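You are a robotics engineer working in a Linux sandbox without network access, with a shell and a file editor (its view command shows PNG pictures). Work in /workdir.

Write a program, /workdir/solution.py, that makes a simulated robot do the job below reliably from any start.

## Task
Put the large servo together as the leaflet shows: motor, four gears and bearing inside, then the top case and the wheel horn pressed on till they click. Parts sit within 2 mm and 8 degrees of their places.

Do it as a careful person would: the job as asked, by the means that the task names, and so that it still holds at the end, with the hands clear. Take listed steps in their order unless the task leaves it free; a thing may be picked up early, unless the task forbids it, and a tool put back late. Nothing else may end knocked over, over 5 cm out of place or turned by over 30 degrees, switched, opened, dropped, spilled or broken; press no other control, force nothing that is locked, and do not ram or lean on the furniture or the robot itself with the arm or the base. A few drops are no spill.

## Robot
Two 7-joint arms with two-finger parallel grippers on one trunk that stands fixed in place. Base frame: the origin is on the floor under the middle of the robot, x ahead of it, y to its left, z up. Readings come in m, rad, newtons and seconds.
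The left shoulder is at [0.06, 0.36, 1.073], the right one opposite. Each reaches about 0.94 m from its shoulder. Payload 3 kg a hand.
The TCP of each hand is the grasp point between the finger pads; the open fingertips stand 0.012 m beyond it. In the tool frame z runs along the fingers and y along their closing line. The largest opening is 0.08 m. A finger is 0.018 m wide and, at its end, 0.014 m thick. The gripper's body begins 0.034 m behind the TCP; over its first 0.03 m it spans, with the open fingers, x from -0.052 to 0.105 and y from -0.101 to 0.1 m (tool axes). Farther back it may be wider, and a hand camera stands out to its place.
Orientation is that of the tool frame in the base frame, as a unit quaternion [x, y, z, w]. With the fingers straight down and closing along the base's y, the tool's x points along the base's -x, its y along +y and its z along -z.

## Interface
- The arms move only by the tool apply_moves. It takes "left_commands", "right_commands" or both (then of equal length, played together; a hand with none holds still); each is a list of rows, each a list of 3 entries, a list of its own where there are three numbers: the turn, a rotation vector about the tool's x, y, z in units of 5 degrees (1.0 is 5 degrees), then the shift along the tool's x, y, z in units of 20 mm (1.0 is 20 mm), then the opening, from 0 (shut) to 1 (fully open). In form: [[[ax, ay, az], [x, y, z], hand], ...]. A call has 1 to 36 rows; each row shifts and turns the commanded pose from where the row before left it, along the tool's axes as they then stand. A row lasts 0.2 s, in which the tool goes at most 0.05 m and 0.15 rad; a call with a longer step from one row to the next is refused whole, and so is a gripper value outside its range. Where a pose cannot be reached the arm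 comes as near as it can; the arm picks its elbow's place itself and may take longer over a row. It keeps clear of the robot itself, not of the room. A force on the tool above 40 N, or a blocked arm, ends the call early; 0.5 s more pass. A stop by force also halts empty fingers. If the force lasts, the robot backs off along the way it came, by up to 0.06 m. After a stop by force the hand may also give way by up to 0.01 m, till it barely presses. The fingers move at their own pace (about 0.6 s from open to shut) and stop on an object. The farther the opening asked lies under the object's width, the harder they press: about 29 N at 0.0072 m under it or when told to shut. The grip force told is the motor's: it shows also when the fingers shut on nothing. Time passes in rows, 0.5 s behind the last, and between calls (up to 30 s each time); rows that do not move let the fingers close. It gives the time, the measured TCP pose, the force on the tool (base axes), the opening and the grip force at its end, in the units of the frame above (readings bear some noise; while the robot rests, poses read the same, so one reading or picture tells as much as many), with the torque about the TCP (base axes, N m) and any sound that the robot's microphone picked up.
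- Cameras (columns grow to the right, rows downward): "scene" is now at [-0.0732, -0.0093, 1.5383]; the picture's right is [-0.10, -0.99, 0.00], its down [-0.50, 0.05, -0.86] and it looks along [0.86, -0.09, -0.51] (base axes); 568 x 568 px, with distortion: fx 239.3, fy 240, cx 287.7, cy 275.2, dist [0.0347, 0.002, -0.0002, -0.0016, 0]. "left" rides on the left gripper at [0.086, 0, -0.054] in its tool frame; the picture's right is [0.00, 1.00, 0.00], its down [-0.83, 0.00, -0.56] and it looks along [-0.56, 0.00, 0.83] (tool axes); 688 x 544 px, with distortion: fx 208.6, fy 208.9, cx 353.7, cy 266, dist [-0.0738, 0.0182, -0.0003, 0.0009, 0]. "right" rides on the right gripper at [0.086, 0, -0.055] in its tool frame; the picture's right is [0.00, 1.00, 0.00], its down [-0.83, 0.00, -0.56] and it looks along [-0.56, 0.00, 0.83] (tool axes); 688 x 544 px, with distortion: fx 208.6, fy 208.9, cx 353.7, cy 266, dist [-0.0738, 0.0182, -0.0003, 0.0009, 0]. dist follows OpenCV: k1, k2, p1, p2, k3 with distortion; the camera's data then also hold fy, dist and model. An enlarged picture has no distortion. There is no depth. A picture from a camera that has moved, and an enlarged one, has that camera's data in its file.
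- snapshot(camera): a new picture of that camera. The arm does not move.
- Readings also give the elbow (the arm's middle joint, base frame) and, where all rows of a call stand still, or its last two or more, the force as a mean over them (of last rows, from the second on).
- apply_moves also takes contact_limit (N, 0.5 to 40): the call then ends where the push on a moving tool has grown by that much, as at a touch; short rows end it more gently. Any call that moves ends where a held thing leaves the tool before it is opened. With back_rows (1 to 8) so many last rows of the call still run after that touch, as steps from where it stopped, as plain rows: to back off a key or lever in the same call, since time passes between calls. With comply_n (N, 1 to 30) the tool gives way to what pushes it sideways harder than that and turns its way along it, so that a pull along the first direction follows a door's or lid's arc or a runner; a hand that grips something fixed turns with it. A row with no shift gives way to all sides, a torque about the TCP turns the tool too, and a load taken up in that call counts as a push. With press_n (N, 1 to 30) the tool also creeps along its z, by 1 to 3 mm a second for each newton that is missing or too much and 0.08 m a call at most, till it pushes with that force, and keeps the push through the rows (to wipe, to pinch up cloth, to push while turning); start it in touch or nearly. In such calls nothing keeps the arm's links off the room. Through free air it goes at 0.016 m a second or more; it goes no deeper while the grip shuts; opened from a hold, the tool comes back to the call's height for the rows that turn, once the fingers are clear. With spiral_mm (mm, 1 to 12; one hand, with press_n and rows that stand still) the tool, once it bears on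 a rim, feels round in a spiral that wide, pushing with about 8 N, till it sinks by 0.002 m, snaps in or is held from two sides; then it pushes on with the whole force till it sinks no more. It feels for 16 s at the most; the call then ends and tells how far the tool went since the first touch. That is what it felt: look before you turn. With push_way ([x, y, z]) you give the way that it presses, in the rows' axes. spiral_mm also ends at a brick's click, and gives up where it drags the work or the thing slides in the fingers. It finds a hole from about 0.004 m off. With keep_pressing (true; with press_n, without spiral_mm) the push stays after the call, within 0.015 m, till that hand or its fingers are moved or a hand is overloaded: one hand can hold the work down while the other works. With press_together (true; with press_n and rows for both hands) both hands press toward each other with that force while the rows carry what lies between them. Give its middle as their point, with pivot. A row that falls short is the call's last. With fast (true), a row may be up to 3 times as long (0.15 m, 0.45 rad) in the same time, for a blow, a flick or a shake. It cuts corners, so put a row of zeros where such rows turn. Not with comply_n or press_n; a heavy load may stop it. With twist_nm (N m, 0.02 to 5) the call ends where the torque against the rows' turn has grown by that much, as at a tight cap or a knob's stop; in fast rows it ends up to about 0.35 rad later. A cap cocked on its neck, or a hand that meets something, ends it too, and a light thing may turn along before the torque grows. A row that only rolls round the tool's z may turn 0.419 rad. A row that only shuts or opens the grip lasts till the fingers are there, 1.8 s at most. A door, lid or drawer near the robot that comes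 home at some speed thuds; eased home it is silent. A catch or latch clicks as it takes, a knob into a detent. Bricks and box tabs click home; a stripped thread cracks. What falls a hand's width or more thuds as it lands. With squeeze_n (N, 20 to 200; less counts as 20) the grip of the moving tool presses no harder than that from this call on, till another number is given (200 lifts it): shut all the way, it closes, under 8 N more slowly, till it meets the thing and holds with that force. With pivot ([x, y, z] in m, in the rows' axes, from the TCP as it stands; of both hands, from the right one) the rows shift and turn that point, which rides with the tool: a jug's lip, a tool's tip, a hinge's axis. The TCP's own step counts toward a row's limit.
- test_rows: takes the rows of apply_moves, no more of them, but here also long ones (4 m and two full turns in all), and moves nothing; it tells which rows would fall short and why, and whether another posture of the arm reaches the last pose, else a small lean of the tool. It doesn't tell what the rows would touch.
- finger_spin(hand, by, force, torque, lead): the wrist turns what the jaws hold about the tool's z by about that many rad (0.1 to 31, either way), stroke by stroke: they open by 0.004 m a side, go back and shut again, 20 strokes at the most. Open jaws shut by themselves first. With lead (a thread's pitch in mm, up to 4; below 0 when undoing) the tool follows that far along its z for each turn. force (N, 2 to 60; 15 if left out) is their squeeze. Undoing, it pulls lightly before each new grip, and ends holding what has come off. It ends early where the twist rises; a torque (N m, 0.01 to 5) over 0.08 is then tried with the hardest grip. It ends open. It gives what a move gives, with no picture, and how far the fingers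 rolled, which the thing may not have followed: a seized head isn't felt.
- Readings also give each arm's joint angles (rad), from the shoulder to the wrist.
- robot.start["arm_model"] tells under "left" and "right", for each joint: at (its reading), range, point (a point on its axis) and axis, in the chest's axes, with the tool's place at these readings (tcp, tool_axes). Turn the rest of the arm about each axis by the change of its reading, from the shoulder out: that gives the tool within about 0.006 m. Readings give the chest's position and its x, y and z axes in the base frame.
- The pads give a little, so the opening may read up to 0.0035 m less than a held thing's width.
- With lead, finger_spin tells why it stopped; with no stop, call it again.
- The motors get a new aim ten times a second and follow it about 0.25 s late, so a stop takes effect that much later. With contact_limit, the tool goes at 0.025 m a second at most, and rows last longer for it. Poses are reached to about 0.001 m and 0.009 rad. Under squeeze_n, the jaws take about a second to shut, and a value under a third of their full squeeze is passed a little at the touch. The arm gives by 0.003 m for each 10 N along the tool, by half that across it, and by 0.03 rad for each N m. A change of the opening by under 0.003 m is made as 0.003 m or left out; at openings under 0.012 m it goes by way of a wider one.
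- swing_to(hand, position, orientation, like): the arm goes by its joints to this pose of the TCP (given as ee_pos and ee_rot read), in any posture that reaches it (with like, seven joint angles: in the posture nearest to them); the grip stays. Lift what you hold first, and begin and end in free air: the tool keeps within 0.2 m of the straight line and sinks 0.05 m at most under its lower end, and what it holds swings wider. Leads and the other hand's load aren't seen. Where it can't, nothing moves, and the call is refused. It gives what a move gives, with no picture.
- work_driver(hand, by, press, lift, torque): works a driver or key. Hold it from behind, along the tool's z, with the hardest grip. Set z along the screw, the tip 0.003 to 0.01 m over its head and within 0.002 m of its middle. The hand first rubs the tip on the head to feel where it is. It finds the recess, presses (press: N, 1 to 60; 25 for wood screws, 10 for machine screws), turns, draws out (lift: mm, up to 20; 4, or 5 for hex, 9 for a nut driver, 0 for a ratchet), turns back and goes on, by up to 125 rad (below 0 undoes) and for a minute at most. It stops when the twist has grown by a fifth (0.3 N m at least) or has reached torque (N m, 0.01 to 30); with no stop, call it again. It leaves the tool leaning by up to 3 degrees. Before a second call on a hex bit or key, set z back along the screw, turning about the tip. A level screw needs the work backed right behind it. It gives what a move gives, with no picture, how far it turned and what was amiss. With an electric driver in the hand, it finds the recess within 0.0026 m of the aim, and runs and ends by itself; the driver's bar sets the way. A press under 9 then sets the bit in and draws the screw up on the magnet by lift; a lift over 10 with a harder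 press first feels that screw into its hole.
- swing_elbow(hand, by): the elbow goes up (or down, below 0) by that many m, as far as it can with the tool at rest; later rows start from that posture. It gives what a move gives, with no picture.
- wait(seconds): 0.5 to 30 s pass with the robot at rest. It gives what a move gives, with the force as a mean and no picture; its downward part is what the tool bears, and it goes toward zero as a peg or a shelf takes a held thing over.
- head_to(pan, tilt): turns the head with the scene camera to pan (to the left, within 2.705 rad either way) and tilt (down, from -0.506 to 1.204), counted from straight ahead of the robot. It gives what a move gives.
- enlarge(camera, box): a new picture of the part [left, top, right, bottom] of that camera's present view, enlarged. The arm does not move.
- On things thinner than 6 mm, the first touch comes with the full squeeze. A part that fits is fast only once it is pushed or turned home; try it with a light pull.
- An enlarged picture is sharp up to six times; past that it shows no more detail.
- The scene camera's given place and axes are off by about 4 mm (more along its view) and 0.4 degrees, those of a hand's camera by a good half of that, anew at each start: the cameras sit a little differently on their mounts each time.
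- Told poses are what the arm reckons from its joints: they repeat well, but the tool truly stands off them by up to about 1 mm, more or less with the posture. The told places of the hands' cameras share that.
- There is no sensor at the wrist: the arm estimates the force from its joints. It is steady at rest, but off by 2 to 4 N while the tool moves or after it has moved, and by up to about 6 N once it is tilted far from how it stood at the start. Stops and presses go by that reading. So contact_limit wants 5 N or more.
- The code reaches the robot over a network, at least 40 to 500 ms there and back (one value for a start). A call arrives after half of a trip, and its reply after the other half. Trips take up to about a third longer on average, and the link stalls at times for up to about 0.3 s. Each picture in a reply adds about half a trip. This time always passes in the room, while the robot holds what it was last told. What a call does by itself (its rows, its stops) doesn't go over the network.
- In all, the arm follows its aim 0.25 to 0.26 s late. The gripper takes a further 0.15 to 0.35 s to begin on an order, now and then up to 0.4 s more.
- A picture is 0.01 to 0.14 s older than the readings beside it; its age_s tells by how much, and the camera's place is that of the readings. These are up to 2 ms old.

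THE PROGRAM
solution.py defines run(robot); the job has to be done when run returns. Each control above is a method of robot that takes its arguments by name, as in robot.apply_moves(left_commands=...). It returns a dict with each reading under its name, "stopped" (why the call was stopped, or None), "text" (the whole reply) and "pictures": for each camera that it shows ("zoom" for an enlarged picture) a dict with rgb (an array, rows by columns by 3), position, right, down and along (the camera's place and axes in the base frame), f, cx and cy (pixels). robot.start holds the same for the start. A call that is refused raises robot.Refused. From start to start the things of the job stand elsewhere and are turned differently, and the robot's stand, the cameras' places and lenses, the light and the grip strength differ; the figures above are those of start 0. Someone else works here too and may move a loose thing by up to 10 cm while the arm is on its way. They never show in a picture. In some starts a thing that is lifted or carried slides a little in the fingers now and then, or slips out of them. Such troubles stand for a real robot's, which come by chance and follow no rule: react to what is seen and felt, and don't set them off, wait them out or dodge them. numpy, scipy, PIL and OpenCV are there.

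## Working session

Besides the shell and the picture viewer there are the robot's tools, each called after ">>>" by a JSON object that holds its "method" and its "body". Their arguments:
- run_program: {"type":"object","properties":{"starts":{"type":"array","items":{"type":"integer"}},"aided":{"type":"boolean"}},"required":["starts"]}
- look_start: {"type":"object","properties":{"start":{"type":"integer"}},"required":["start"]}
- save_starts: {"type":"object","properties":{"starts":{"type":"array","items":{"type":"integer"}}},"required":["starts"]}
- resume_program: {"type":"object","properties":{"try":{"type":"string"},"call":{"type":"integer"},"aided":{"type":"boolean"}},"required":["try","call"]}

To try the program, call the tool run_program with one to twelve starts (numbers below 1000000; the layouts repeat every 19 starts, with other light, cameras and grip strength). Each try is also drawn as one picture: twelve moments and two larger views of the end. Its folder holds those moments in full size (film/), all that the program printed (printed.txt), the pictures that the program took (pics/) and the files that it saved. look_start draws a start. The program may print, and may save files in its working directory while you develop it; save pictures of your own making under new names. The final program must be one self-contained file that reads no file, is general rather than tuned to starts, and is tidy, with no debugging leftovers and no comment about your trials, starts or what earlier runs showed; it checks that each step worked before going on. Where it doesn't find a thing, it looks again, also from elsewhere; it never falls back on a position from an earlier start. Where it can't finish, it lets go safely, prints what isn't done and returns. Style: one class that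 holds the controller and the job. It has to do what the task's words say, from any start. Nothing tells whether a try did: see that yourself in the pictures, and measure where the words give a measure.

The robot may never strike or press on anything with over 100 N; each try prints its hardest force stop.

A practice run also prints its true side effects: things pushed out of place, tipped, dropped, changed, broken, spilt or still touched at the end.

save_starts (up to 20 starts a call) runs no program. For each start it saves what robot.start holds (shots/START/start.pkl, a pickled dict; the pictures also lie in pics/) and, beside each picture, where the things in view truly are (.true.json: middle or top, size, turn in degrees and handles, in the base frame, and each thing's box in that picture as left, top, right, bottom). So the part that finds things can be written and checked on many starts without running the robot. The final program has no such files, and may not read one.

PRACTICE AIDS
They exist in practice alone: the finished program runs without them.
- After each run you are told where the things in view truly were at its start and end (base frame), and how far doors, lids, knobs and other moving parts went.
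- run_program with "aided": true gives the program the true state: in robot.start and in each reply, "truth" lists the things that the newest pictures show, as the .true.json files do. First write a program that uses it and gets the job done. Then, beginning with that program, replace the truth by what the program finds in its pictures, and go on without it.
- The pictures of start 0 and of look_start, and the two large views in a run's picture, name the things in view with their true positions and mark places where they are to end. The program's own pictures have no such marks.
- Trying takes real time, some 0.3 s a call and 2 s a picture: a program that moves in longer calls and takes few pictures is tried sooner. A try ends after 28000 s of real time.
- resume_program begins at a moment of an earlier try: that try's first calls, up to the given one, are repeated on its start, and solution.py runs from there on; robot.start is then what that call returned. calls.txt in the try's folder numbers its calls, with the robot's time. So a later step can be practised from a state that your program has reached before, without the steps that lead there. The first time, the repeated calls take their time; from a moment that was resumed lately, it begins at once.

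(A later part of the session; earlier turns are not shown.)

>>> {"method": "run_program", "body": {"starts": [3]}}

```text
start 3: the program ran to its end; ended at 310 s after 196 calls; force stops 0; side effects: none; picture: runs/014_start3/film.png
truly, at the start (base frame, m): servo motor middle [0.83, -0.144, 0.767], turned -131.0 degrees; nylon gear middle [0.815, 0.225, 0.766], turned -90.0 degrees; brass gear middle [0.705, 0.14, 0.766], turned -90.0 degrees; alloy gear middle [0.815, 0.135, 0.767], turned -90.0 degrees; output gear middle [0.705, 0.23, 0.774], turned -90.0 degrees; ball bearing middle [0.705, -0.105, 0.764], turned -90.0 degrees; servo top case middle [0.808, -0.254, 0.77], turned -62.0 degrees; wheel horn middle [0.625, -0.23, 0.759], turned -53.0 degrees; gear grease jar middle [0.64, 0.37, 0.769], turned -90.0 degrees; canopy polish bottle middle [0.715, 0.37, 0.789], turned -90.0 degrees; bearing oil bottle middle [0.79, 0.37, 0.78], turned -90.0 degrees; folded teal t-shirt middle [0.688, -0.435, 0.771], turned -89.0 degrees; red towel middle [0.73, 0.537, 0.763], its own corners [[0.682, 0.52, 0.745], [0.672, 0.455, 0.746], [0.792, 0.552, 0.745], [0.777, 0.639, 0.752]], 21% lying open; lower servo case middle [0.775, 0.01, 0.783], turned -90.0 degrees; servo building board middle [0.755, 0.01, 0.754], turned -90.0 degrees; folded teal t-shirt middle [0.697, -0.442, 0.75], turned -91.0 degrees
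truly, at the end (base frame, m): servo motor middle [0.776, 0.031, 0.775], turned -69.0 degrees; nylon gear middle [0.776, 0.013, 0.791], turned -160.0 degrees; brass gear middle [0.776, -0.007, 0.797], turned -129.0 degrees; alloy gear middle [0.776, 0.014, 0.803], turned -158.0 degrees; output gear middle [0.776, -0.007, 0.817], turned -179.0 degrees; ball bearing middle [0.705, -0.105, 0.764], turned -90.0 degrees; servo top case middle [0.808, -0.254, 0.77], turned -62.0 degrees; wheel horn middle [0.625, -0.23, 0.759], turned -53.0 degrees; gear grease jar middle [0.64, 0.37, 0.769], turned -90.0 degrees; folded teal t-shirt middle [0.688, -0.435, 0.771], turned -89.0 degrees; canopy polish bottle middle [0.715, 0.37, 0.789], turned -90.0 degrees; folded teal t-shirt middle [0.697, -0.442, 0.75], turned -91.0 degrees; red towel middle [0.73, 0.537, 0.763], its own corners [[0.682, 0.52, 0.745], [0.672, 0.455, 0.746], [0.792, 0.552, 0.745], [0.777, 0.639, 0.752]], 21% lying open; bearing oil bottle middle [0.79, 0.37, 0.78], turned -90.0 degrees; caddy middle [0.745, 0.535, 0.756], turned -90.0 degrees
93 slide_in motor short 10.536061281027514
102 slide_in motor short 9.559842470045282
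112 slide_in motor short 10.144272529024533
275 plan_by_way_of_board bearing None
Stopped: the bearing cannot be taken as it lies. Not fitted: bearing, top case, horn.
```

```bash
cd /workdir; cut -c1-175 runs/014_start3/log.txt | awk 'NR<=62 || NR>150' | head -120
```

```text
   8.9     0 calibrate pads 2.09 [0.86 0.62 0.77] [698.93 137.2  979.35] yaw -53.1 tilt 179.7
   8.9     0 calibrate pads 2.09 [0.86 0.62 0.77] [698.93 137.2  979.35] yaw -53.1 tilt 179.7
  31.7     0 calibrate pads 2.07 [0.85 0.61 0.95] [ 698.95 -138.47  982.59] yaw -126.9 tilt 179.7
  31.7     0 calibrate pads 2.07 [0.85 0.61 0.95] [ 698.95 -138.47  982.59] yaw -126.9 tilt 179.7
  39.8     5 sight_case case 1.46 [0.74 0.36 0.61] [776.37   9.62 784.34] yaw -0.3 tilt 0.0
  39.8 survey {'left': array([-2.24, -0.83, -0.76]), 'right': array([-2.26,  1.12,  2.89])} missing [] {'top case': [807.0, -256.0, 750.0], 'alloy gear': [817.0, 135.0, 758.0]
  68.5     6 sight_loose motor 1.47 [0.67 0.4  0.72] [ 830.17 -144.29  752.27] yaw 0.0 tilt 0.0
  70.8   at [-0.09  0.25  0.55] [0.6 1.  1.2]
  71.9     7 sight_loose motor 1.40 [0.66 0.37 0.61] [ 830.35 -143.95  752.49] yaw 0.0 tilt 0.0
  73.3   at [-0.47 -0.58 -0.06] [-0.9 -0.3  1.2]
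  75.0 pick motor True right cost 8 pick [ 828. -146.  782.   20.  -27.] put [776.  30. 790.  80. -27.] jaws 16.6 (0.5s)
  80.3     8 sight_held motor 1.43 [0.7  0.36 0.68] [776.73  28.66 828.05] yaw 60.1 tilt 6.5
  81.8     9 sight_case case 1.35 [0.71 0.41 0.49] [775.17   9.73 784.94] yaw -0.5 tilt 0.0
  81.8 line_up motor [774.54  28.28 790.96  80.   -33.51] hold [15.13 -0.31 28.38] (0.6s)
  84.7   at [-0.04 -0.48  0.14] [0.1 0.6 0.3]
  85.8     10 sight_held motor 1.25 [0.64 0.31 0.66] [775.37  30.79 793.02] yaw 60.2 tilt 0.1
  87.3     11 sight_case case 1.28 [0.67 0.36 0.52] [775.33   9.89 785.19] yaw -0.6 tilt 0.0
  87.3 line_up motor [774.69  28.31 791.06  80.   -33.62] hold [15.  -0.3 28.3] (0.5s)
  89.0   at [-0.09 -0.41  0.14] [ 0.1 -0.4  1. ]
  90.2   at [-0.17 -0.74 -0.06] [-0.2 -0.7  1.2]
  91.5   at [ 0.06 -0.27  0.64] [-0.9 -0.5  1.1]
  92.9   stop stopped in row 4 (right hand): the force on the tool changed by as much as was asked; the  short [ -0.62  -0.14 -12.54] [-0.8  0.2  2.3]
  92.9 slide_in motor short 10.536061281027514 (0.0s)
  94.0   at [-1.09 -0.31 -0.26] [-0.1 -0.9 -0.6]
  95.1     12 sight_held motor 1.31 [0.68 0.32 0.66] [774.94  31.83 793.11] yaw 59.6 tilt 0.8
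  96.6     13 sight_case case 1.14 [0.67 0.33 0.45] [775.78  10.27 785.29] yaw -0.6 tilt 0.0
  96.6 line_up motor [774.83  28.37 791.04  80.   -32.71] hold [14.17 -0.57 28.63] (0.5s)
  98.3   at [-0.93 -0.37  0.56] [ 1.  -1.1  0.1]
  99.5   at [-0.47  0.13  0.16] [ 0.2 -0.7  0.3]
 100.8   at [-0.66  0.38  0.16] [ 0.3 -1.8  0.7]
 102.2   stop stopped in row 4 (right hand): the force on the tool changed by as much as was asked; the  short [  0.56   0.76 -11.56] [-0.8 -1.5  0.3]
 102.2 slide_in motor short 9.559842470045282 (0.0s)
 103.3   at [-0.43  1.03 -0.04] [ 0.3  0.3 -0.2]
 104.4     14 sight_held motor 1.29 [0.66 0.31 0.66] [775.17  32.83 792.98] yaw 60.1 tilt 0.1
 105.9     15 sight_case case 1.28 [0.68 0.36 0.51] [775.65  10.17 785.24] yaw -0.7 tilt 0.0
 105.9 line_up motor [775.    28.21 791.26  80.   -32.53] hold [14.21 -0.27 28.91] (0.5s)
 107.6   at [-0.7   1.09 -0.16] [ 1.1 -0.1  1.1]
 108.8   at [-0.27  0.86 -0.26] [ 1.3 -0.2  0.5]
 110.1   at [-0.13  0.95  0.24] [ 1.4 -0.2  0.5]
 111.5   stop stopped in row 4 (right hand): the force on the tool changed by as much as was asked; the  short [ -0.12  -0.52 -12.14] [-0.7 -0.7 -0.3]
 111.5 slide_in motor short 10.144272529024533 (0.0s)
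 112.6   at [ 0.4  -0.11 -0.26] [-1.3 -2.5 -1.4]
 113.7     16 sight_held motor 1.18 [0.62 0.28 0.64] [777.04  31.63 792.69] yaw 60.1 tilt 0.3
 115.2     17 sight_case case 1.31 [0.68 0.37 0.53] [775.87  10.42 785.25] yaw -0.5 tilt 0.0
 115.2 line_up motor [775.09  28.22 791.44  80.   -32.79] hold [14.22 -0.32 29.13] (0.5s)
 116.9   at [ 0.01  0.48 -0.04] [-0.5 -1.7 -0.1]
 118.2   at [0.02 0.87 0.16] [ 0.4 -2.3 -0.1]
 119.4   at [-0.07  0.86 -0.24] [ 0.  -1.9 -0.7]
 121.0   at [ 0.56 -0.57  2.26] [-0.1 -3.9  5.6]
 121.0 slide_in motor short 0.2589917613977377 (0.0s)
 125.8     18 sight_case case 1.23 [0.68 0.38 0.45] [774.95   9.97 785.25] yaw -0.9 tilt 0.0
 127.5     19 sight_seated motor 1.64 [0.78 0.43 0.86] [775.41  31.34 760.05] yaw -0.9 tilt 0.0
 127.5 sight_seated motor 0.794055244356741 (0.5s)
 137.9     20 sight_loose nylon gear 1.25 [0.6  0.32 0.95] [813.72 225.37 759.58] yaw 0.0 tilt 0.0
 140.3   at [ 0.19 -0.27  0.29] [-2.5 -1.7  1. ]
 141.4     21 sight_loose nylon gear 1.31 [0.6  0.35 0.9 ] [813.57 225.53 759.72] yaw 0.0 tilt 0.0
 142.9   at [ 0.34 -0.53  0.04] [-0.6 -0.9  0.2]
 144.3 pick nylon gear True left cost 5 pick [814. 226. 776.   0.  -8.] put [775.  14. 803. -70.  -8.] jaws 8.6 (0.4s)
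 150.4     22 sight_held nylon gear 1.13 [0.54 0.3  0.96] [775.77  12.97 829.07] yaw -69.8 tilt 2.4
 151.8     23 sight_case case 1.18 [0.68 0.32 0.49] [775.15   9.58 784.52] yaw -0.4 tilt 0.0
 151.8 line_up nylon gear [773.6   16.26 803.43 -70.   -10.49] hold [ 0.44  0.57 19.15] (0.6s)
 153.5   at [-0.3   0.04  0.37] [ 0.6 -2.9  1.5]
```

```bash
cd /workdir/dev; ls -la; wc -l p1_sight.py p2_job.py hook.py; cat mk.sh; cat p1_sight.py
```

```text
total 240
drwxr-xr-x 2 agent agent  4096 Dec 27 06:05 .
drwxr-xr-x 7 agent agent  4096 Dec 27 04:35 ..
-rw-r--r-- 1 agent agent  6522 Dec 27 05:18 aided1.py
-rw-r--r-- 1 agent agent  3413 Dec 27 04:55 base.py
-rw-r--r-- 1 agent agent  2983 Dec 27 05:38 bundle.py
-rw-r--r-- 1 agent agent 12510 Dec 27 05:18 core1.py
-rw-r--r-- 1 agent agent  5638 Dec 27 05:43 data.py
-rw-r--r-- 1 agent agent  2776 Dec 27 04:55 e1.py
-rw-r--r-- 1 agent agent   764 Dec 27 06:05 exp.py
-rw-r--r-- 1 agent agent 51084 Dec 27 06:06 final.py
-rw-r--r-- 1 agent agent   879 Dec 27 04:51 fit0.py
-rw-r--r-- 1 agent agent   698 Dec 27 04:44 geo.py
-rw-r--r-- 1 agent agent  3965 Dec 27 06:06 hook.py
-rwxr-xr-x 1 agent agent   167 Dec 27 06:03 mk.sh
-rw-r--r-- 1 agent agent  2213 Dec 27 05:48 off.py
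-rw-r--r-- 1 agent agent 20206 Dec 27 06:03 p1_sight.py
-rw-r--r-- 1 agent agent 30878 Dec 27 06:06 p2_job.py
-rw-r--r-- 1 agent agent   366 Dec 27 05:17 show.py
-rw-r--r-- 1 agent agent   342 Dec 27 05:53 sumR.py
-rw-r--r-- 1 agent agent  1030 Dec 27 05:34 t1.py
-rw-r--r-- 1 agent agent  1271 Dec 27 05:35 t2.py
-rw-r--r-- 1 agent agent  1209 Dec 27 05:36 t3.py
-rw-r--r-- 1 agent agent   682 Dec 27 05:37 t4.py
-rw-r--r-- 1 agent agent   997 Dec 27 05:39 t5.py
-rw-r--r-- 1 agent agent  1332 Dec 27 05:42 t6.py
-rw-r--r-- 1 agent agent  1849 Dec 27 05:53 t7.py
-rw-r--r-- 1 agent agent   697 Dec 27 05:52 t8.py
-rw-r--r-- 1 agent agent   713 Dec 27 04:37 tile.py
-rw-r--r-- 1 agent agent 11809 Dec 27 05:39 vision.py
-rw-r--r-- 1 agent agent  1174 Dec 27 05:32 vt.py
  377 p1_sight.py
  601 p2_job.py
   59 hook.py
 1037 total
#!/bin/sh
cd /workdir/dev; cat p1_sight.py p2_job.py > final.py; cat final.py "$@" > ../solution.py; python -m pyflakes final.py 2>/dev/null; python -c "import final"
"""Puts the large servo together: motor, four gears and bearing, then top case and wheel horn.

Lengths are in mm and angles in degrees. A pose is a 4 x 4 matrix in the base frame. A part's own frame
lies in the middle of its foot, the lower case's in the middle of its deck, with y along its length.
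Things are found by matching their edges and colours in enlarged pictures of the hand cameras.
"""
import itertools
from types import SimpleNamespace as Record

import cv2
import numpy as np
from scipy.spatial.transform import Rotation

UP = np.array([0.0, 0.0, 1.0])
ARMS = ("left", "right")
SIDE = {"left": 1, "right": -1}
WORK_AREA = np.array([760.0, 0.0, 780.0])
BOARD_Z, TABLE_Z = -34.0, -46.0
PEDESTAL_HEIGHT = 8.0
CARRY_GAP = 17.0
# Hues as (log red/green, log blue/green), counted from the hue of the board's wood.
HUES = {"wood": (0, 0), "grey": (-0.19, 0.31), "brass": (0.06, -0.55), "red": (0.9, 0.24),
        "orange": (0.42, -0.05), "blue": (-0.55, 0.8), "teal": (-1.1, 0.35)}
PAINTS = (*HUES, "black")


# ---------------------------------------------------------------- geometry

def frame(position=(0, 0, 0), yaw=0.0, pitch=0.0):
    pose = np.eye(4)
    pose[:3, :3] = Rotation.from_euler("ZY", [yaw, pitch], degrees=True).as_matrix()
    pose[:3, 3] = position
    return pose


def place(pose, points):
    return np.asarray(points, float) @ pose[:3, :3].T + pose[:3, 3]


def local(pose, points):
    return (np.asarray(points, float) - pose[:3, 3]) @ pose[:3, :3]


def yaw_of(pose):
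    return np.degrees(np.arctan2(pose[1, 0] - pose[0, 1], pose[0, 0] + pose[1, 1]))


def angle_between(one, other):
    return np.degrees(np.arccos(np.clip(one @ other, -1, 1)))


def wrap(angle, period=360.0):
    return (angle + period / 2) % period - period / 2


def unit(vectors):
    return vectors / (np.linalg.norm(vectors, axis=-1, keepdims=True) + 1e-9)


def varied(pose, twists, pivot):
    """The pose shifted (first three columns) and turned about a point of its own (last three), in base axes."""
    poses = np.tile(pose, (len(twists), 1, 1))
    turns, middle = Rotation.from_rotvec(twists[:, 3:], degrees=True), place(pose, pivot)
    poses[:, :3, :3] = turns.as_matrix() @ pose[:3, :3]
    poses[:, :3, 3] = middle + turns.apply(pose[:3, 3] - middle) + twists[:, :3]
    return poses


def freedoms(shifts, turns=(0, 0, 0), axes=np.eye(4)):
    """Twists along and about the axes of a pose, each as long as the doubt there."""
    twists = np.diag([*shifts, *turns]) @ np.kron(np.eye(2), axes[:3, :3].T)
    return twists[twists.any(1)]


# ---------------------------------------------------------------- solids

def drum(radius, low, high, paint=None, at=(0, 0), edges="tsb"):
    """An upright cylinder; edges says which of top rim, sides and bottom rim show as edges."""
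    return Record(at=np.array([*at, 0.0]), half=np.zeros(2), radius=radius, low=low, high=high, paint=paint, edges=edges)


def block(half, low, high, paint=None, at=(0, 0), edges="tsb"):
    return Record(at=np.array([*at, 0.0]), half=np.array(half, float), radius=0.0, low=low, high=high, paint=paint, edges=edges)


def ring(radius, height, at=(0, 0)):
    turn = np.linspace(0, 2 * np.pi, int(9 + 2 * radius))
    radius = radius * (1 + turn[1] ** 2 / 12)
    return np.c_[at[0] + radius * np.cos(turn), at[1] + radius * np.sin(turn), np.full(len(turn), height)]


def rim(solid, height):
    if solid.radius:
        return ring(solid.radius, height, solid.at[:2])
    return solid.at + np.c_[solid.half * [(1, 1), (-1, 1), (-1, -1), (1, -1), (1, 1)], np.full(5, height)]


def strokes(line, length=3.5):
    """Cuts a polyline into short strokes: an array of (start, end) pairs."""
    line = np.asarray(line, float)
    walked = np.r_[0, np.cumsum(np.linalg.norm(np.diff(line, axis=0), axis=1) // length + 1)]
    points = np.stack([np.interp(np.arange(walked[-1] + 1), walked, column) for column in line.T], 1)
    return np.stack([points[:-1], points[1:]], 1)


def side_lines(solid, eye):
    """The upright edges of a block, or the outline of a drum's side as seen from eye."""
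    corners = rim(solid, 0)[:4]
    if solid.radius:
        x, y, _ = eye - solid.at
        turns = np.arctan2(y, x) + np.array([1, -1]) * np.arccos(min(1, solid.radius / np.hypot(x, y)))
        corners = solid.at + solid.radius * np.c_[np.cos(turns), np.sin(turns), np.zeros(2)]
    return [strokes([corner + solid.low * UP, corner + solid.high * UP]) for corner in corners]


def surface_points(solid, step):
    """Points on a solid's top, bottom and sides."""
    spans = [np.linspace(-reach, reach, int(2 * reach / step) + 4)[1:-1] for reach in solid.half + solid.radius]
    grid = np.array(list(itertools.product(*spans, [0.0])))
    grid = solid.at + (grid[np.linalg.norm(grid, axis=1) < 0.9 * solid.radius] if solid.radius else grid)
    heights = np.linspace(solid.low, solid.high, int((solid.high - solid.low) / step) + 3)[1:-1]
    return grid + solid.high * UP, grid + solid.low * UP, np.vstack([strokes(rim(solid, z), step).mean(1) for z in heights])


def solid_distance(points, pose, solid, any_height=False):
    x, y, z = (local(pose, points) - solid.at).T
    dx, dy = abs(x) - solid.half[0], abs(y) - solid.half[1]
    flat = np.hypot(np.maximum(dx, 0), np.maximum(dy, 0)) + np.minimum(np.maximum(dx, dy), 0) - solid.radius
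    if any_height:
        return flat
    tall = np.maximum(solid.low - z, z - solid.high)
    return np.hypot(np.maximum(flat, 0), np.maximum(tall, 0)) + np.minimum(np.maximum(flat, tall), 0)


def hidden(points, eye, solids, grow):
    """Which of the points are hidden from eye by the (pose, solid) pairs, each grown by so much."""
    blocked = np.zeros(len(points), bool)
    for pose, solid in solids:
        start, way = local(pose, points) - solid.at, (eye - points) @ pose[:3, :3] + 1e-9
        half = solid.half + solid.radius + grow
        one, other = (np.r_[-half, solid.low - grow] - start) / way, (np.r_[half, solid.high + grow] - start) / way
        enter, leave = np.minimum(one, other).max(1), np.maximum(one, other).min(1)
        if solid.radius:
            square = (way[:, :2] ** 2).sum(1)
            middle = -(start * way)[:, :2].sum(1) / square
            chord = np.sqrt(np.maximum(middle ** 2 - ((start[:, :2] ** 2).sum(1) - half[0] ** 2) / square, 0))
            enter, leave = np.maximum(enter, middle - chord), np.minimum(leave, middle + chord)
        blocked |= np.maximum(enter, 0) < np.minimum(leave, 1)
    return blocked


# ---------------------------------------------------------------- the things of the job

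def thing(solids, lines=(), spots=(), **facts):
    """How a thing looks: its solids, further lines on it and further (paint, points) pairs."""
    lines, spots = list(lines), list(spots)
    for solid in solids:
        lines += [rim(solid, height) for key, height in (("t", solid.high), ("b", solid.low)) if key in solid.edges]
        if solid.paint:
            top, bottom, side = surface_points(solid, max(2.5, (solid.half + solid.radius).max() / 4))
            mirrors_the_board = solid.paint == "grey"
            spots.append((solid.paint, np.vstack([top, bottom] if mirrors_the_board else [top, bottom, side])))
    lines = np.concatenate([strokes(line) for line in lines])
    low, high = lines.reshape(-1, 3).min(0), lines.reshape(-1, 3).max(0)
    size, key = np.linalg.norm(high - low) / 3, facts.pop("key", None)
    return Record(solids=solids, lines=lines, middle=(low + high) / 2, size=size, key=key or spots[-1][0], key_reach=size * (1.2 if key else 0.5),
                  spots=np.vstack([points for _, points in spots]),
                  paints=np.concatenate([[PAINTS.index(paint)] * len(points) for paint, points in spots]), **facts)


def part(solids, lines=(), spots=(), *, seat, width, tip, entry, sure=0.85, let_go=0, period=0, clicks=False, on_peg=False, key=None):
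    """seat: (y, z) of the foot in the case; width: of what the jaws take; tip: height of the fingertips over the
    foot; entry and let_go: heights over the seat where the part starts to slide in and where it is released;
    period: the turn after which it looks the same, 0 if any turn will do."""
    return thing(solids, lines, spots, seat=seat, width=width, tip=tip, entry=entry, sure=sure, let_go=let_go,
                 period=period, clicks=clicks, on_peg=on_peg, key=key)


def gear(paint, disc, thickness, pinion, height, **facts):
    solids = [drum(disc, 0, thickness, paint), drum(pinion, thickness, height, paint, edges="ts")]
    return part(solids, [ring(1.7, height), ring(1.7, 0)], width=2 * pinion - 1, tip=5, on_peg=True, **facts)


def pads(opening):
    """The black finger pads in the tool frame."""
    outline = [[(-8.46, 2, -5.47), (-8.46, 8.07, -5.47), (8.75, 8.07, -5.5)], [(8.75, 9.32, -5.5), (8.25, 9.52, 10.12), (8.25, 2, 10.12)]]
    spots = [(x, y, z) for y in (2, 4.5, 7) for x, z in ((-7, -5.5), (0, -5.5), (8.5, 0), (8.3, 9))]
    lines, spots = ([(np.array(points) + [0, opening / 2, 0]) * [1, side, 1] for side in (1, -1)] for points in (outline, spots))
    return thing([], np.concatenate(lines), [("black", np.vstack(spots))])


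CORNERS = np.array([(1, 1), (-1, 1), (-1, -1), (1, -1)])
HORN_DOTS = [ring(0.97, 13, radius * np.array([np.cos(turn), np.sin(turn)])) for radius in (9, 13.5) for turn in np.arange(8) * np.pi / 4]
PARTS = {
    "motor": part([drum(9, 0.55, 3.5, "blue"), drum(9, 3.5, 24.4, "grey", edges="ts"), drum(3.45, 25, 29.8, "brass", edges="ts")],
                  [ring(8.45, 25)], seat=(21.5, -26), width=18, tip=17, entry=26, sure=0.5, let_go=15, key="brass"),
    "nylon gear": gear("grey", 14.15, 4.05, 5.6, 11.05, seat=(4, 0), entry=28, sure=0.7),
    "brass gear": gear("brass", 15.95, 3.9, 6.6, 11.9, seat=(-17, 5), entry=19),
    "alloy gear": gear("red", 15, 3.75, 6.6, 12.75, seat=(4, 11), entry=17),
    "output gear": part([drum(14.95, 0, 6.05, "grey"), drum(5.5, 6.05, 6.6, edges="b"), drum(3.95, 6.6, 27.2, edges="ts")],
                        [ring(3.3, 28.05)], seat=(-17, 17), width=8, tip=12, entry=7, sure=0.72, on_peg=True),
    "bearing": part([drum(7.85, 0.45, 6.4)], [ring(6.5, 7.1), ring(5.4, 7.1)], [("blue", ring(5.95, 7.1)), ("grey", ring(7.1, 7))],
                    seat=(-17, 24), width=15.5, tip=0.5, entry=21, sure=0.55, on_peg=True),
    "top case": part([block((20.95, 38.1), 0, 35.6, "blue")],
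                     [ring(10, 36.1, (0, -17)), ring(4.6, 36.1, (0, -17))] + [ring(1.6, 36.1, at) for at in CORNERS * (16.3, 33.2)],
                     [("grey", ring(7.5, 36.1, (0, -17)))], seat=(0, 0), width=42, tip=16, entry=24, period=360, clicks=True),
    "horn": part([drum(8.1, 0.1, 8.4, "orange", edges="sb"), drum(17, 8.4, 12.15, "orange", edges="sb"), drum(16.2, 12.15, 13, edges="t")],
                 HORN_DOTS + [ring(3.1, 13.6)], seat=(-17, 37), width=34, tip=3, entry=8, period=45, clicks=True),
}
LABEL = [(-21.28, y, z) for y, z in ((30.26, -2.07), (-30.26, -2.07), (-30.26, -15.6), (30.26, -15.6), (30.26, -2.07))]
LOWER_CASE = thing([block((20.93, 38), -17, 0, "black", edges="ts"), drum(3.5, 0, 5, "brass", (0, -17)),
                    drum(1.52, 0, 27.7, at=(0, 4.1), edges="ts"), drum(1.52, 5, 23.7, at=(0, -17), edges="ts")]
                   + [block((1.75, 1.75), 0, 4.85, at=at, edges="ts") for at in CORNERS * (15.6, 32.8)],
                   [LABEL, ring(9.7, -0.2, (0, 21.5))], [("orange", [(-21.3, y, z) for y in range(-27, 28, 6) for z in (-4, -13.5)])], period=360, sure=0.72, key="black")
SHAFT_TIP = thing([drum(3.95, 0, 7.2, edges="ts")], [ring(3.3, 8.05)], [("grey", ring(1.5, 8.05))])
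NEST = block((31, 48), BOARD_Z, -18)
BOARD = block((145, 300), TABLE_Z, BOARD_Z, at=(-20, 0))
PEDESTAL = [drum(6.5, -PEDESTAL_HEIGHT, 0), drum(3.5, 0, 5)]


# ---------------------------------------------------------------- pictures

def tones_of(rgb):
    """Brightness and two hue channels, all logarithmic."""
    light = np.log(rgb.astype(np.float32) + 8)
    return np.dstack([light.mean(2), light[..., 0] - light[..., 1], light[..., 2] - light[..., 1]])


def make_view(picture, correction, wood, screens):
    """An enlarged picture made ready for matching; screens are the solids known to stand in the way."""
    tones = tones_of(picture["rgb"]) - np.float32(wood)
    smooth = cv2.GaussianBlur(tones, (0, 0), 1.0)
    gaps = np.stack([np.hypot(smooth[..., 1] - red, smooth[..., 2] - blue) for red, blue in HUES.values()])
    shares = np.exp((gaps.min(0) - gaps) / 0.06)
    shares /= shares.sum(0)
    black = shares[PAINTS.index("grey")] * np.clip((-0.25 - smooth[..., 0]) / 0.25, 0, 1)
    return Record(eye=1000 * np.array(picture["position"]) + correction, axes=np.array([picture[key] for key in ("right", "down", "along")]),
                  focal=picture["f"], centre=np.array([picture["cx"], picture["cy"]]), tones=tones, blurs={1.0: smooth},
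                  paints=np.float32([*shares, black]), screens=list(screens))


def behind(view, solids):
    return Record(**{**vars(view), "screens": view.screens + solids})


def project(view, points):
    ahead = (points - view.eye) @ view.axes.T
    return view.centre + view.focal * ahead[..., :2] / np.maximum(ahead[..., 2:], 1)


def in_picture(view, points):
    pixels = project(view, points)
    return ((pixels > 2) & (pixels < np.array(view.tones.shape[1::-1]) - 3)).all(-1)


def sample(image, pixels):
    return cv2.remap(image, np.float32(pixels), None, cv2.INTER_LINEAR, borderMode=cv2.BORDER_REPLICATE)


def seen_of(view, what, pose):
    """The strokes and painted spots of a thing that show in a view, in the thing's own frame."""
    eye = local(pose, view.eye)
    lines = np.concatenate([what.lines] + [line for solid in what.solids if "s" in solid.edges for line in side_lines(solid, eye)])
    points = place(pose, np.vstack([lines.mean(1), what.spots]))
    covered = hidden(points, view.eye, [(pose, solid) for solid in what.solids], -0.25) | hidden(points, view.eye, view.screens, 0.7)
    shows = in_picture(view, points) & ~covered
    lit = shows[len(lines):]
    return Record(lines=lines[shows[:len(lines)]], spots=what.spots[lit], paints=what.paints[lit])


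def likeness(view, seen, poses, softness):
    """For many poses at once: how strong the edges along the seen strokes are, and how well the paints agree."""
    def pixels(points):
        return np.float32(project(view, points @ poses[:, :3, :3].transpose(0, 2, 1) + poses[:, None, :3, 3]))

    if len(seen.lines) < 6:
        return np.zeros((2, len(poses)))
    scale = view.focal / max(20, (poses[:, :3, 3].mean(0) - view.eye) @ view.axes[2])
    sigma = max(1.0, round(2 * softness * scale) / 2)
    if sigma not in view.blurs:
        view.blurs[sigma] = cv2.GaussianBlur(view.tones, (0, 0), sigma)
    start, end, tones = pixels(seen.lines[:, 0]), pixels(seen.lines[:, 1]), view.blurs[sigma]
    way = (end - start).mean(0)
    across = np.float32(unit(way)[:, ::-1] * [sigma, -sigma])
    stops = [start + share * (end - start) for share in (0.17, 0.5, 0.83)]
    step = sum(sample(tones, stop + across) - sample(tones, stop - across) for stop in stops) / 3
    strength = np.sqrt(step ** 2 @ np.float32([1, 2, 2]))
    edges = np.average(strength / (strength + 0.12), 1, np.linalg.norm(way, axis=1) + 1e-6)
    kinds, counts = np.unique(seen.paints, return_counts=True)
    if not len(kinds):
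        return np.array([edges, np.full(len(poses), 0.5)])
    agreements = [sample(view.paints[kind], pixels(seen.spots[seen.paints == kind])).mean(1) for kind in kinds]
    return np.array([edges, np.average(np.sqrt(agreements), 0, np.sqrt(counts)) ** 2])


def settle(view, what, pose, doubts, softness=(0.6, 0.25, 0.12)):
    """Moves a pose along the given twists to where it matches the view best, by ever narrower random trials."""
    random, size = np.random.default_rng(0), len(doubts)
    mean, spread, count = np.zeros(size), 1.3 * np.eye(size), 600 * size
    found, best = pose, np.zeros((1, size))
    for soft in softness:
        for turn in range(6):
            if turn < 2:
                seen = seen_of(view, what, found)
            trials = np.vstack([best[-size:], mean + random.standard_normal((count, size)) @ spread.T])
            marks = [1, 0.5 * soft] @ likeness(view, seen, varied(pose, trials @ doubts, what.middle), soft) - 0.002 * (trials ** 2).sum(1)
            best, weights = trials[np.argsort(marks)[-8 * size:]], np.arange(8 * size) ** 2 + 1.0
            mean, count = np.average(best, 0, weights), 60 * size
            spread = np.linalg.cholesky(1.5 * np.atleast_2d(np.cov(best.T, aweights=weights)) + 1e-6 * np.eye(size))
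            found = varied(pose, mean[None] @ doubts, what.middle)[0]
        spread = np.linalg.cholesky(4 * spread @ spread.T + 0.02 * np.eye(size))
    return found


def merits(view, what, pose):
    beside = np.c_[ring(2, 0) @ view.axes, np.zeros((13, 3))]
    edges, paints = likeness(view, seen_of(view, what, pose), varied(pose, np.vstack([np.zeros(6), beside]), what.middle), 0.2)
    return edges[0], edges[0] - edges[1:].mean(), paints[0]


def merit(view, what, pose):
    """How surely a thing stands at a pose: its edges must stand out from those beside them, and its paints agree."""
    edges, contrast, paints = merits(view, what, pose)
    return (edges + 2 * contrast) * min(1, 0.4 + paints)


def softness_for(doubt):
    """How blurred a picture is matched, stage by stage."""
    return (1.2, 0.6, 0.25, 0.12)[(doubt < 2) + (doubt < 5):]


def grid(what, centre, reach):
    """Places to try a thing at, within the reach (x, y) round the centre pose."""
    spans = [np.arange(-extent, extent, 1 + what.size / 10) for extent in reach]
    return place(centre, list(itertools.product(*spans, [0.0])))[:, :2]


def best_of(finds):
    return max(finds, key=lambda find: find[0], default=(0.0, None))


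def turn_doubts(what, tilt):
    return tilt, tilt, max(tilt, 5 * bool(what.period))


def turns_of(what, tilts=(0,)):
    """Ways in which a thing may be turned: about its own axis, and tipped by the tilts toward all sides."""
    spins = range(0, what.period or 1, 15)
    sides = {tilt: range(0, 360, 20) if tilt % 180 else [0] for tilt in tilts}
    return [frame(yaw=side, pitch=tilt) @ frame(yaw=spin) for tilt in tilts for side in sides[tilt] for spin in spins[::6 if tilt % 180 else 1]]


def search(view, what, turns, support, slack, places):
    """Tries a thing in each of the turns, resting at the support's height give or take the slack, at those of
    the places (x, y) that have its key paint near. Gives the (merit, pose) pairs of the best few."""
    middles = np.c_[places, np.full(len(places), support + what.size / 2)]
    middles = middles[np.all([in_picture(view, middles + edge) for edge in ring(what.size, 0)[::4]], 0)]
    middles = middles[~hidden(middles, view.eye, view.screens, 2.0)]
    apart = cv2.distanceTransform(np.uint8(view.paints[PAINTS.index(what.key)] < 0.6), cv2.DIST_L2, 3)
    columns, rows = project(view, middles).astype(int).T
    middles = middles[apart[rows, columns] * ((middles - view.eye) @ view.axes[2]) / view.focal < what.key_reach]
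    cells, guesses = np.unique(middles // (20 + what.size), axis=0, return_inverse=True)[1].ravel(), []
    for cell, turn in itertools.product(np.unique(cells), turns):
        poses = np.tile(turn, ((cells == cell).sum(), 1, 1))
        poses[:, :2, 3] = (middles[cells == cell] - place(turn, what.middle))[:, :2]
        poses[:, 2, 3] = support - place(turn, what.lines[:, 0])[:, 2].min()
        seen = seen_of(view, what, frame(poses[:, :3, 3].mean(0)) @ turn)
        marks = [1, 0.6] @ likeness(view, seen, poses, 0.6 + 0.02 * what.size)
        guesses.append((marks.max(), poses[marks.argmax()]))
    guesses.sort(key=lambda guess: -guess[0])
    tumbled = any(turn[2, 2] < 0.99 for turn in turns)
    finds = []
    for _, pose in guesses[:3 + len(turns) // 10]:
        depth = np.r_[slack * unit(pose[:3, 3] - view.eye), 0, 0, 0]
        pose = settle(view, what, pose, np.vstack([freedoms((1.5, 1.5, 0), turn_doubts(what, 10 * tumbled)), depth]), (0.8, 0.4, 0.2))
        finds.append((merit(view, what, pose), pose))
    return finds
```

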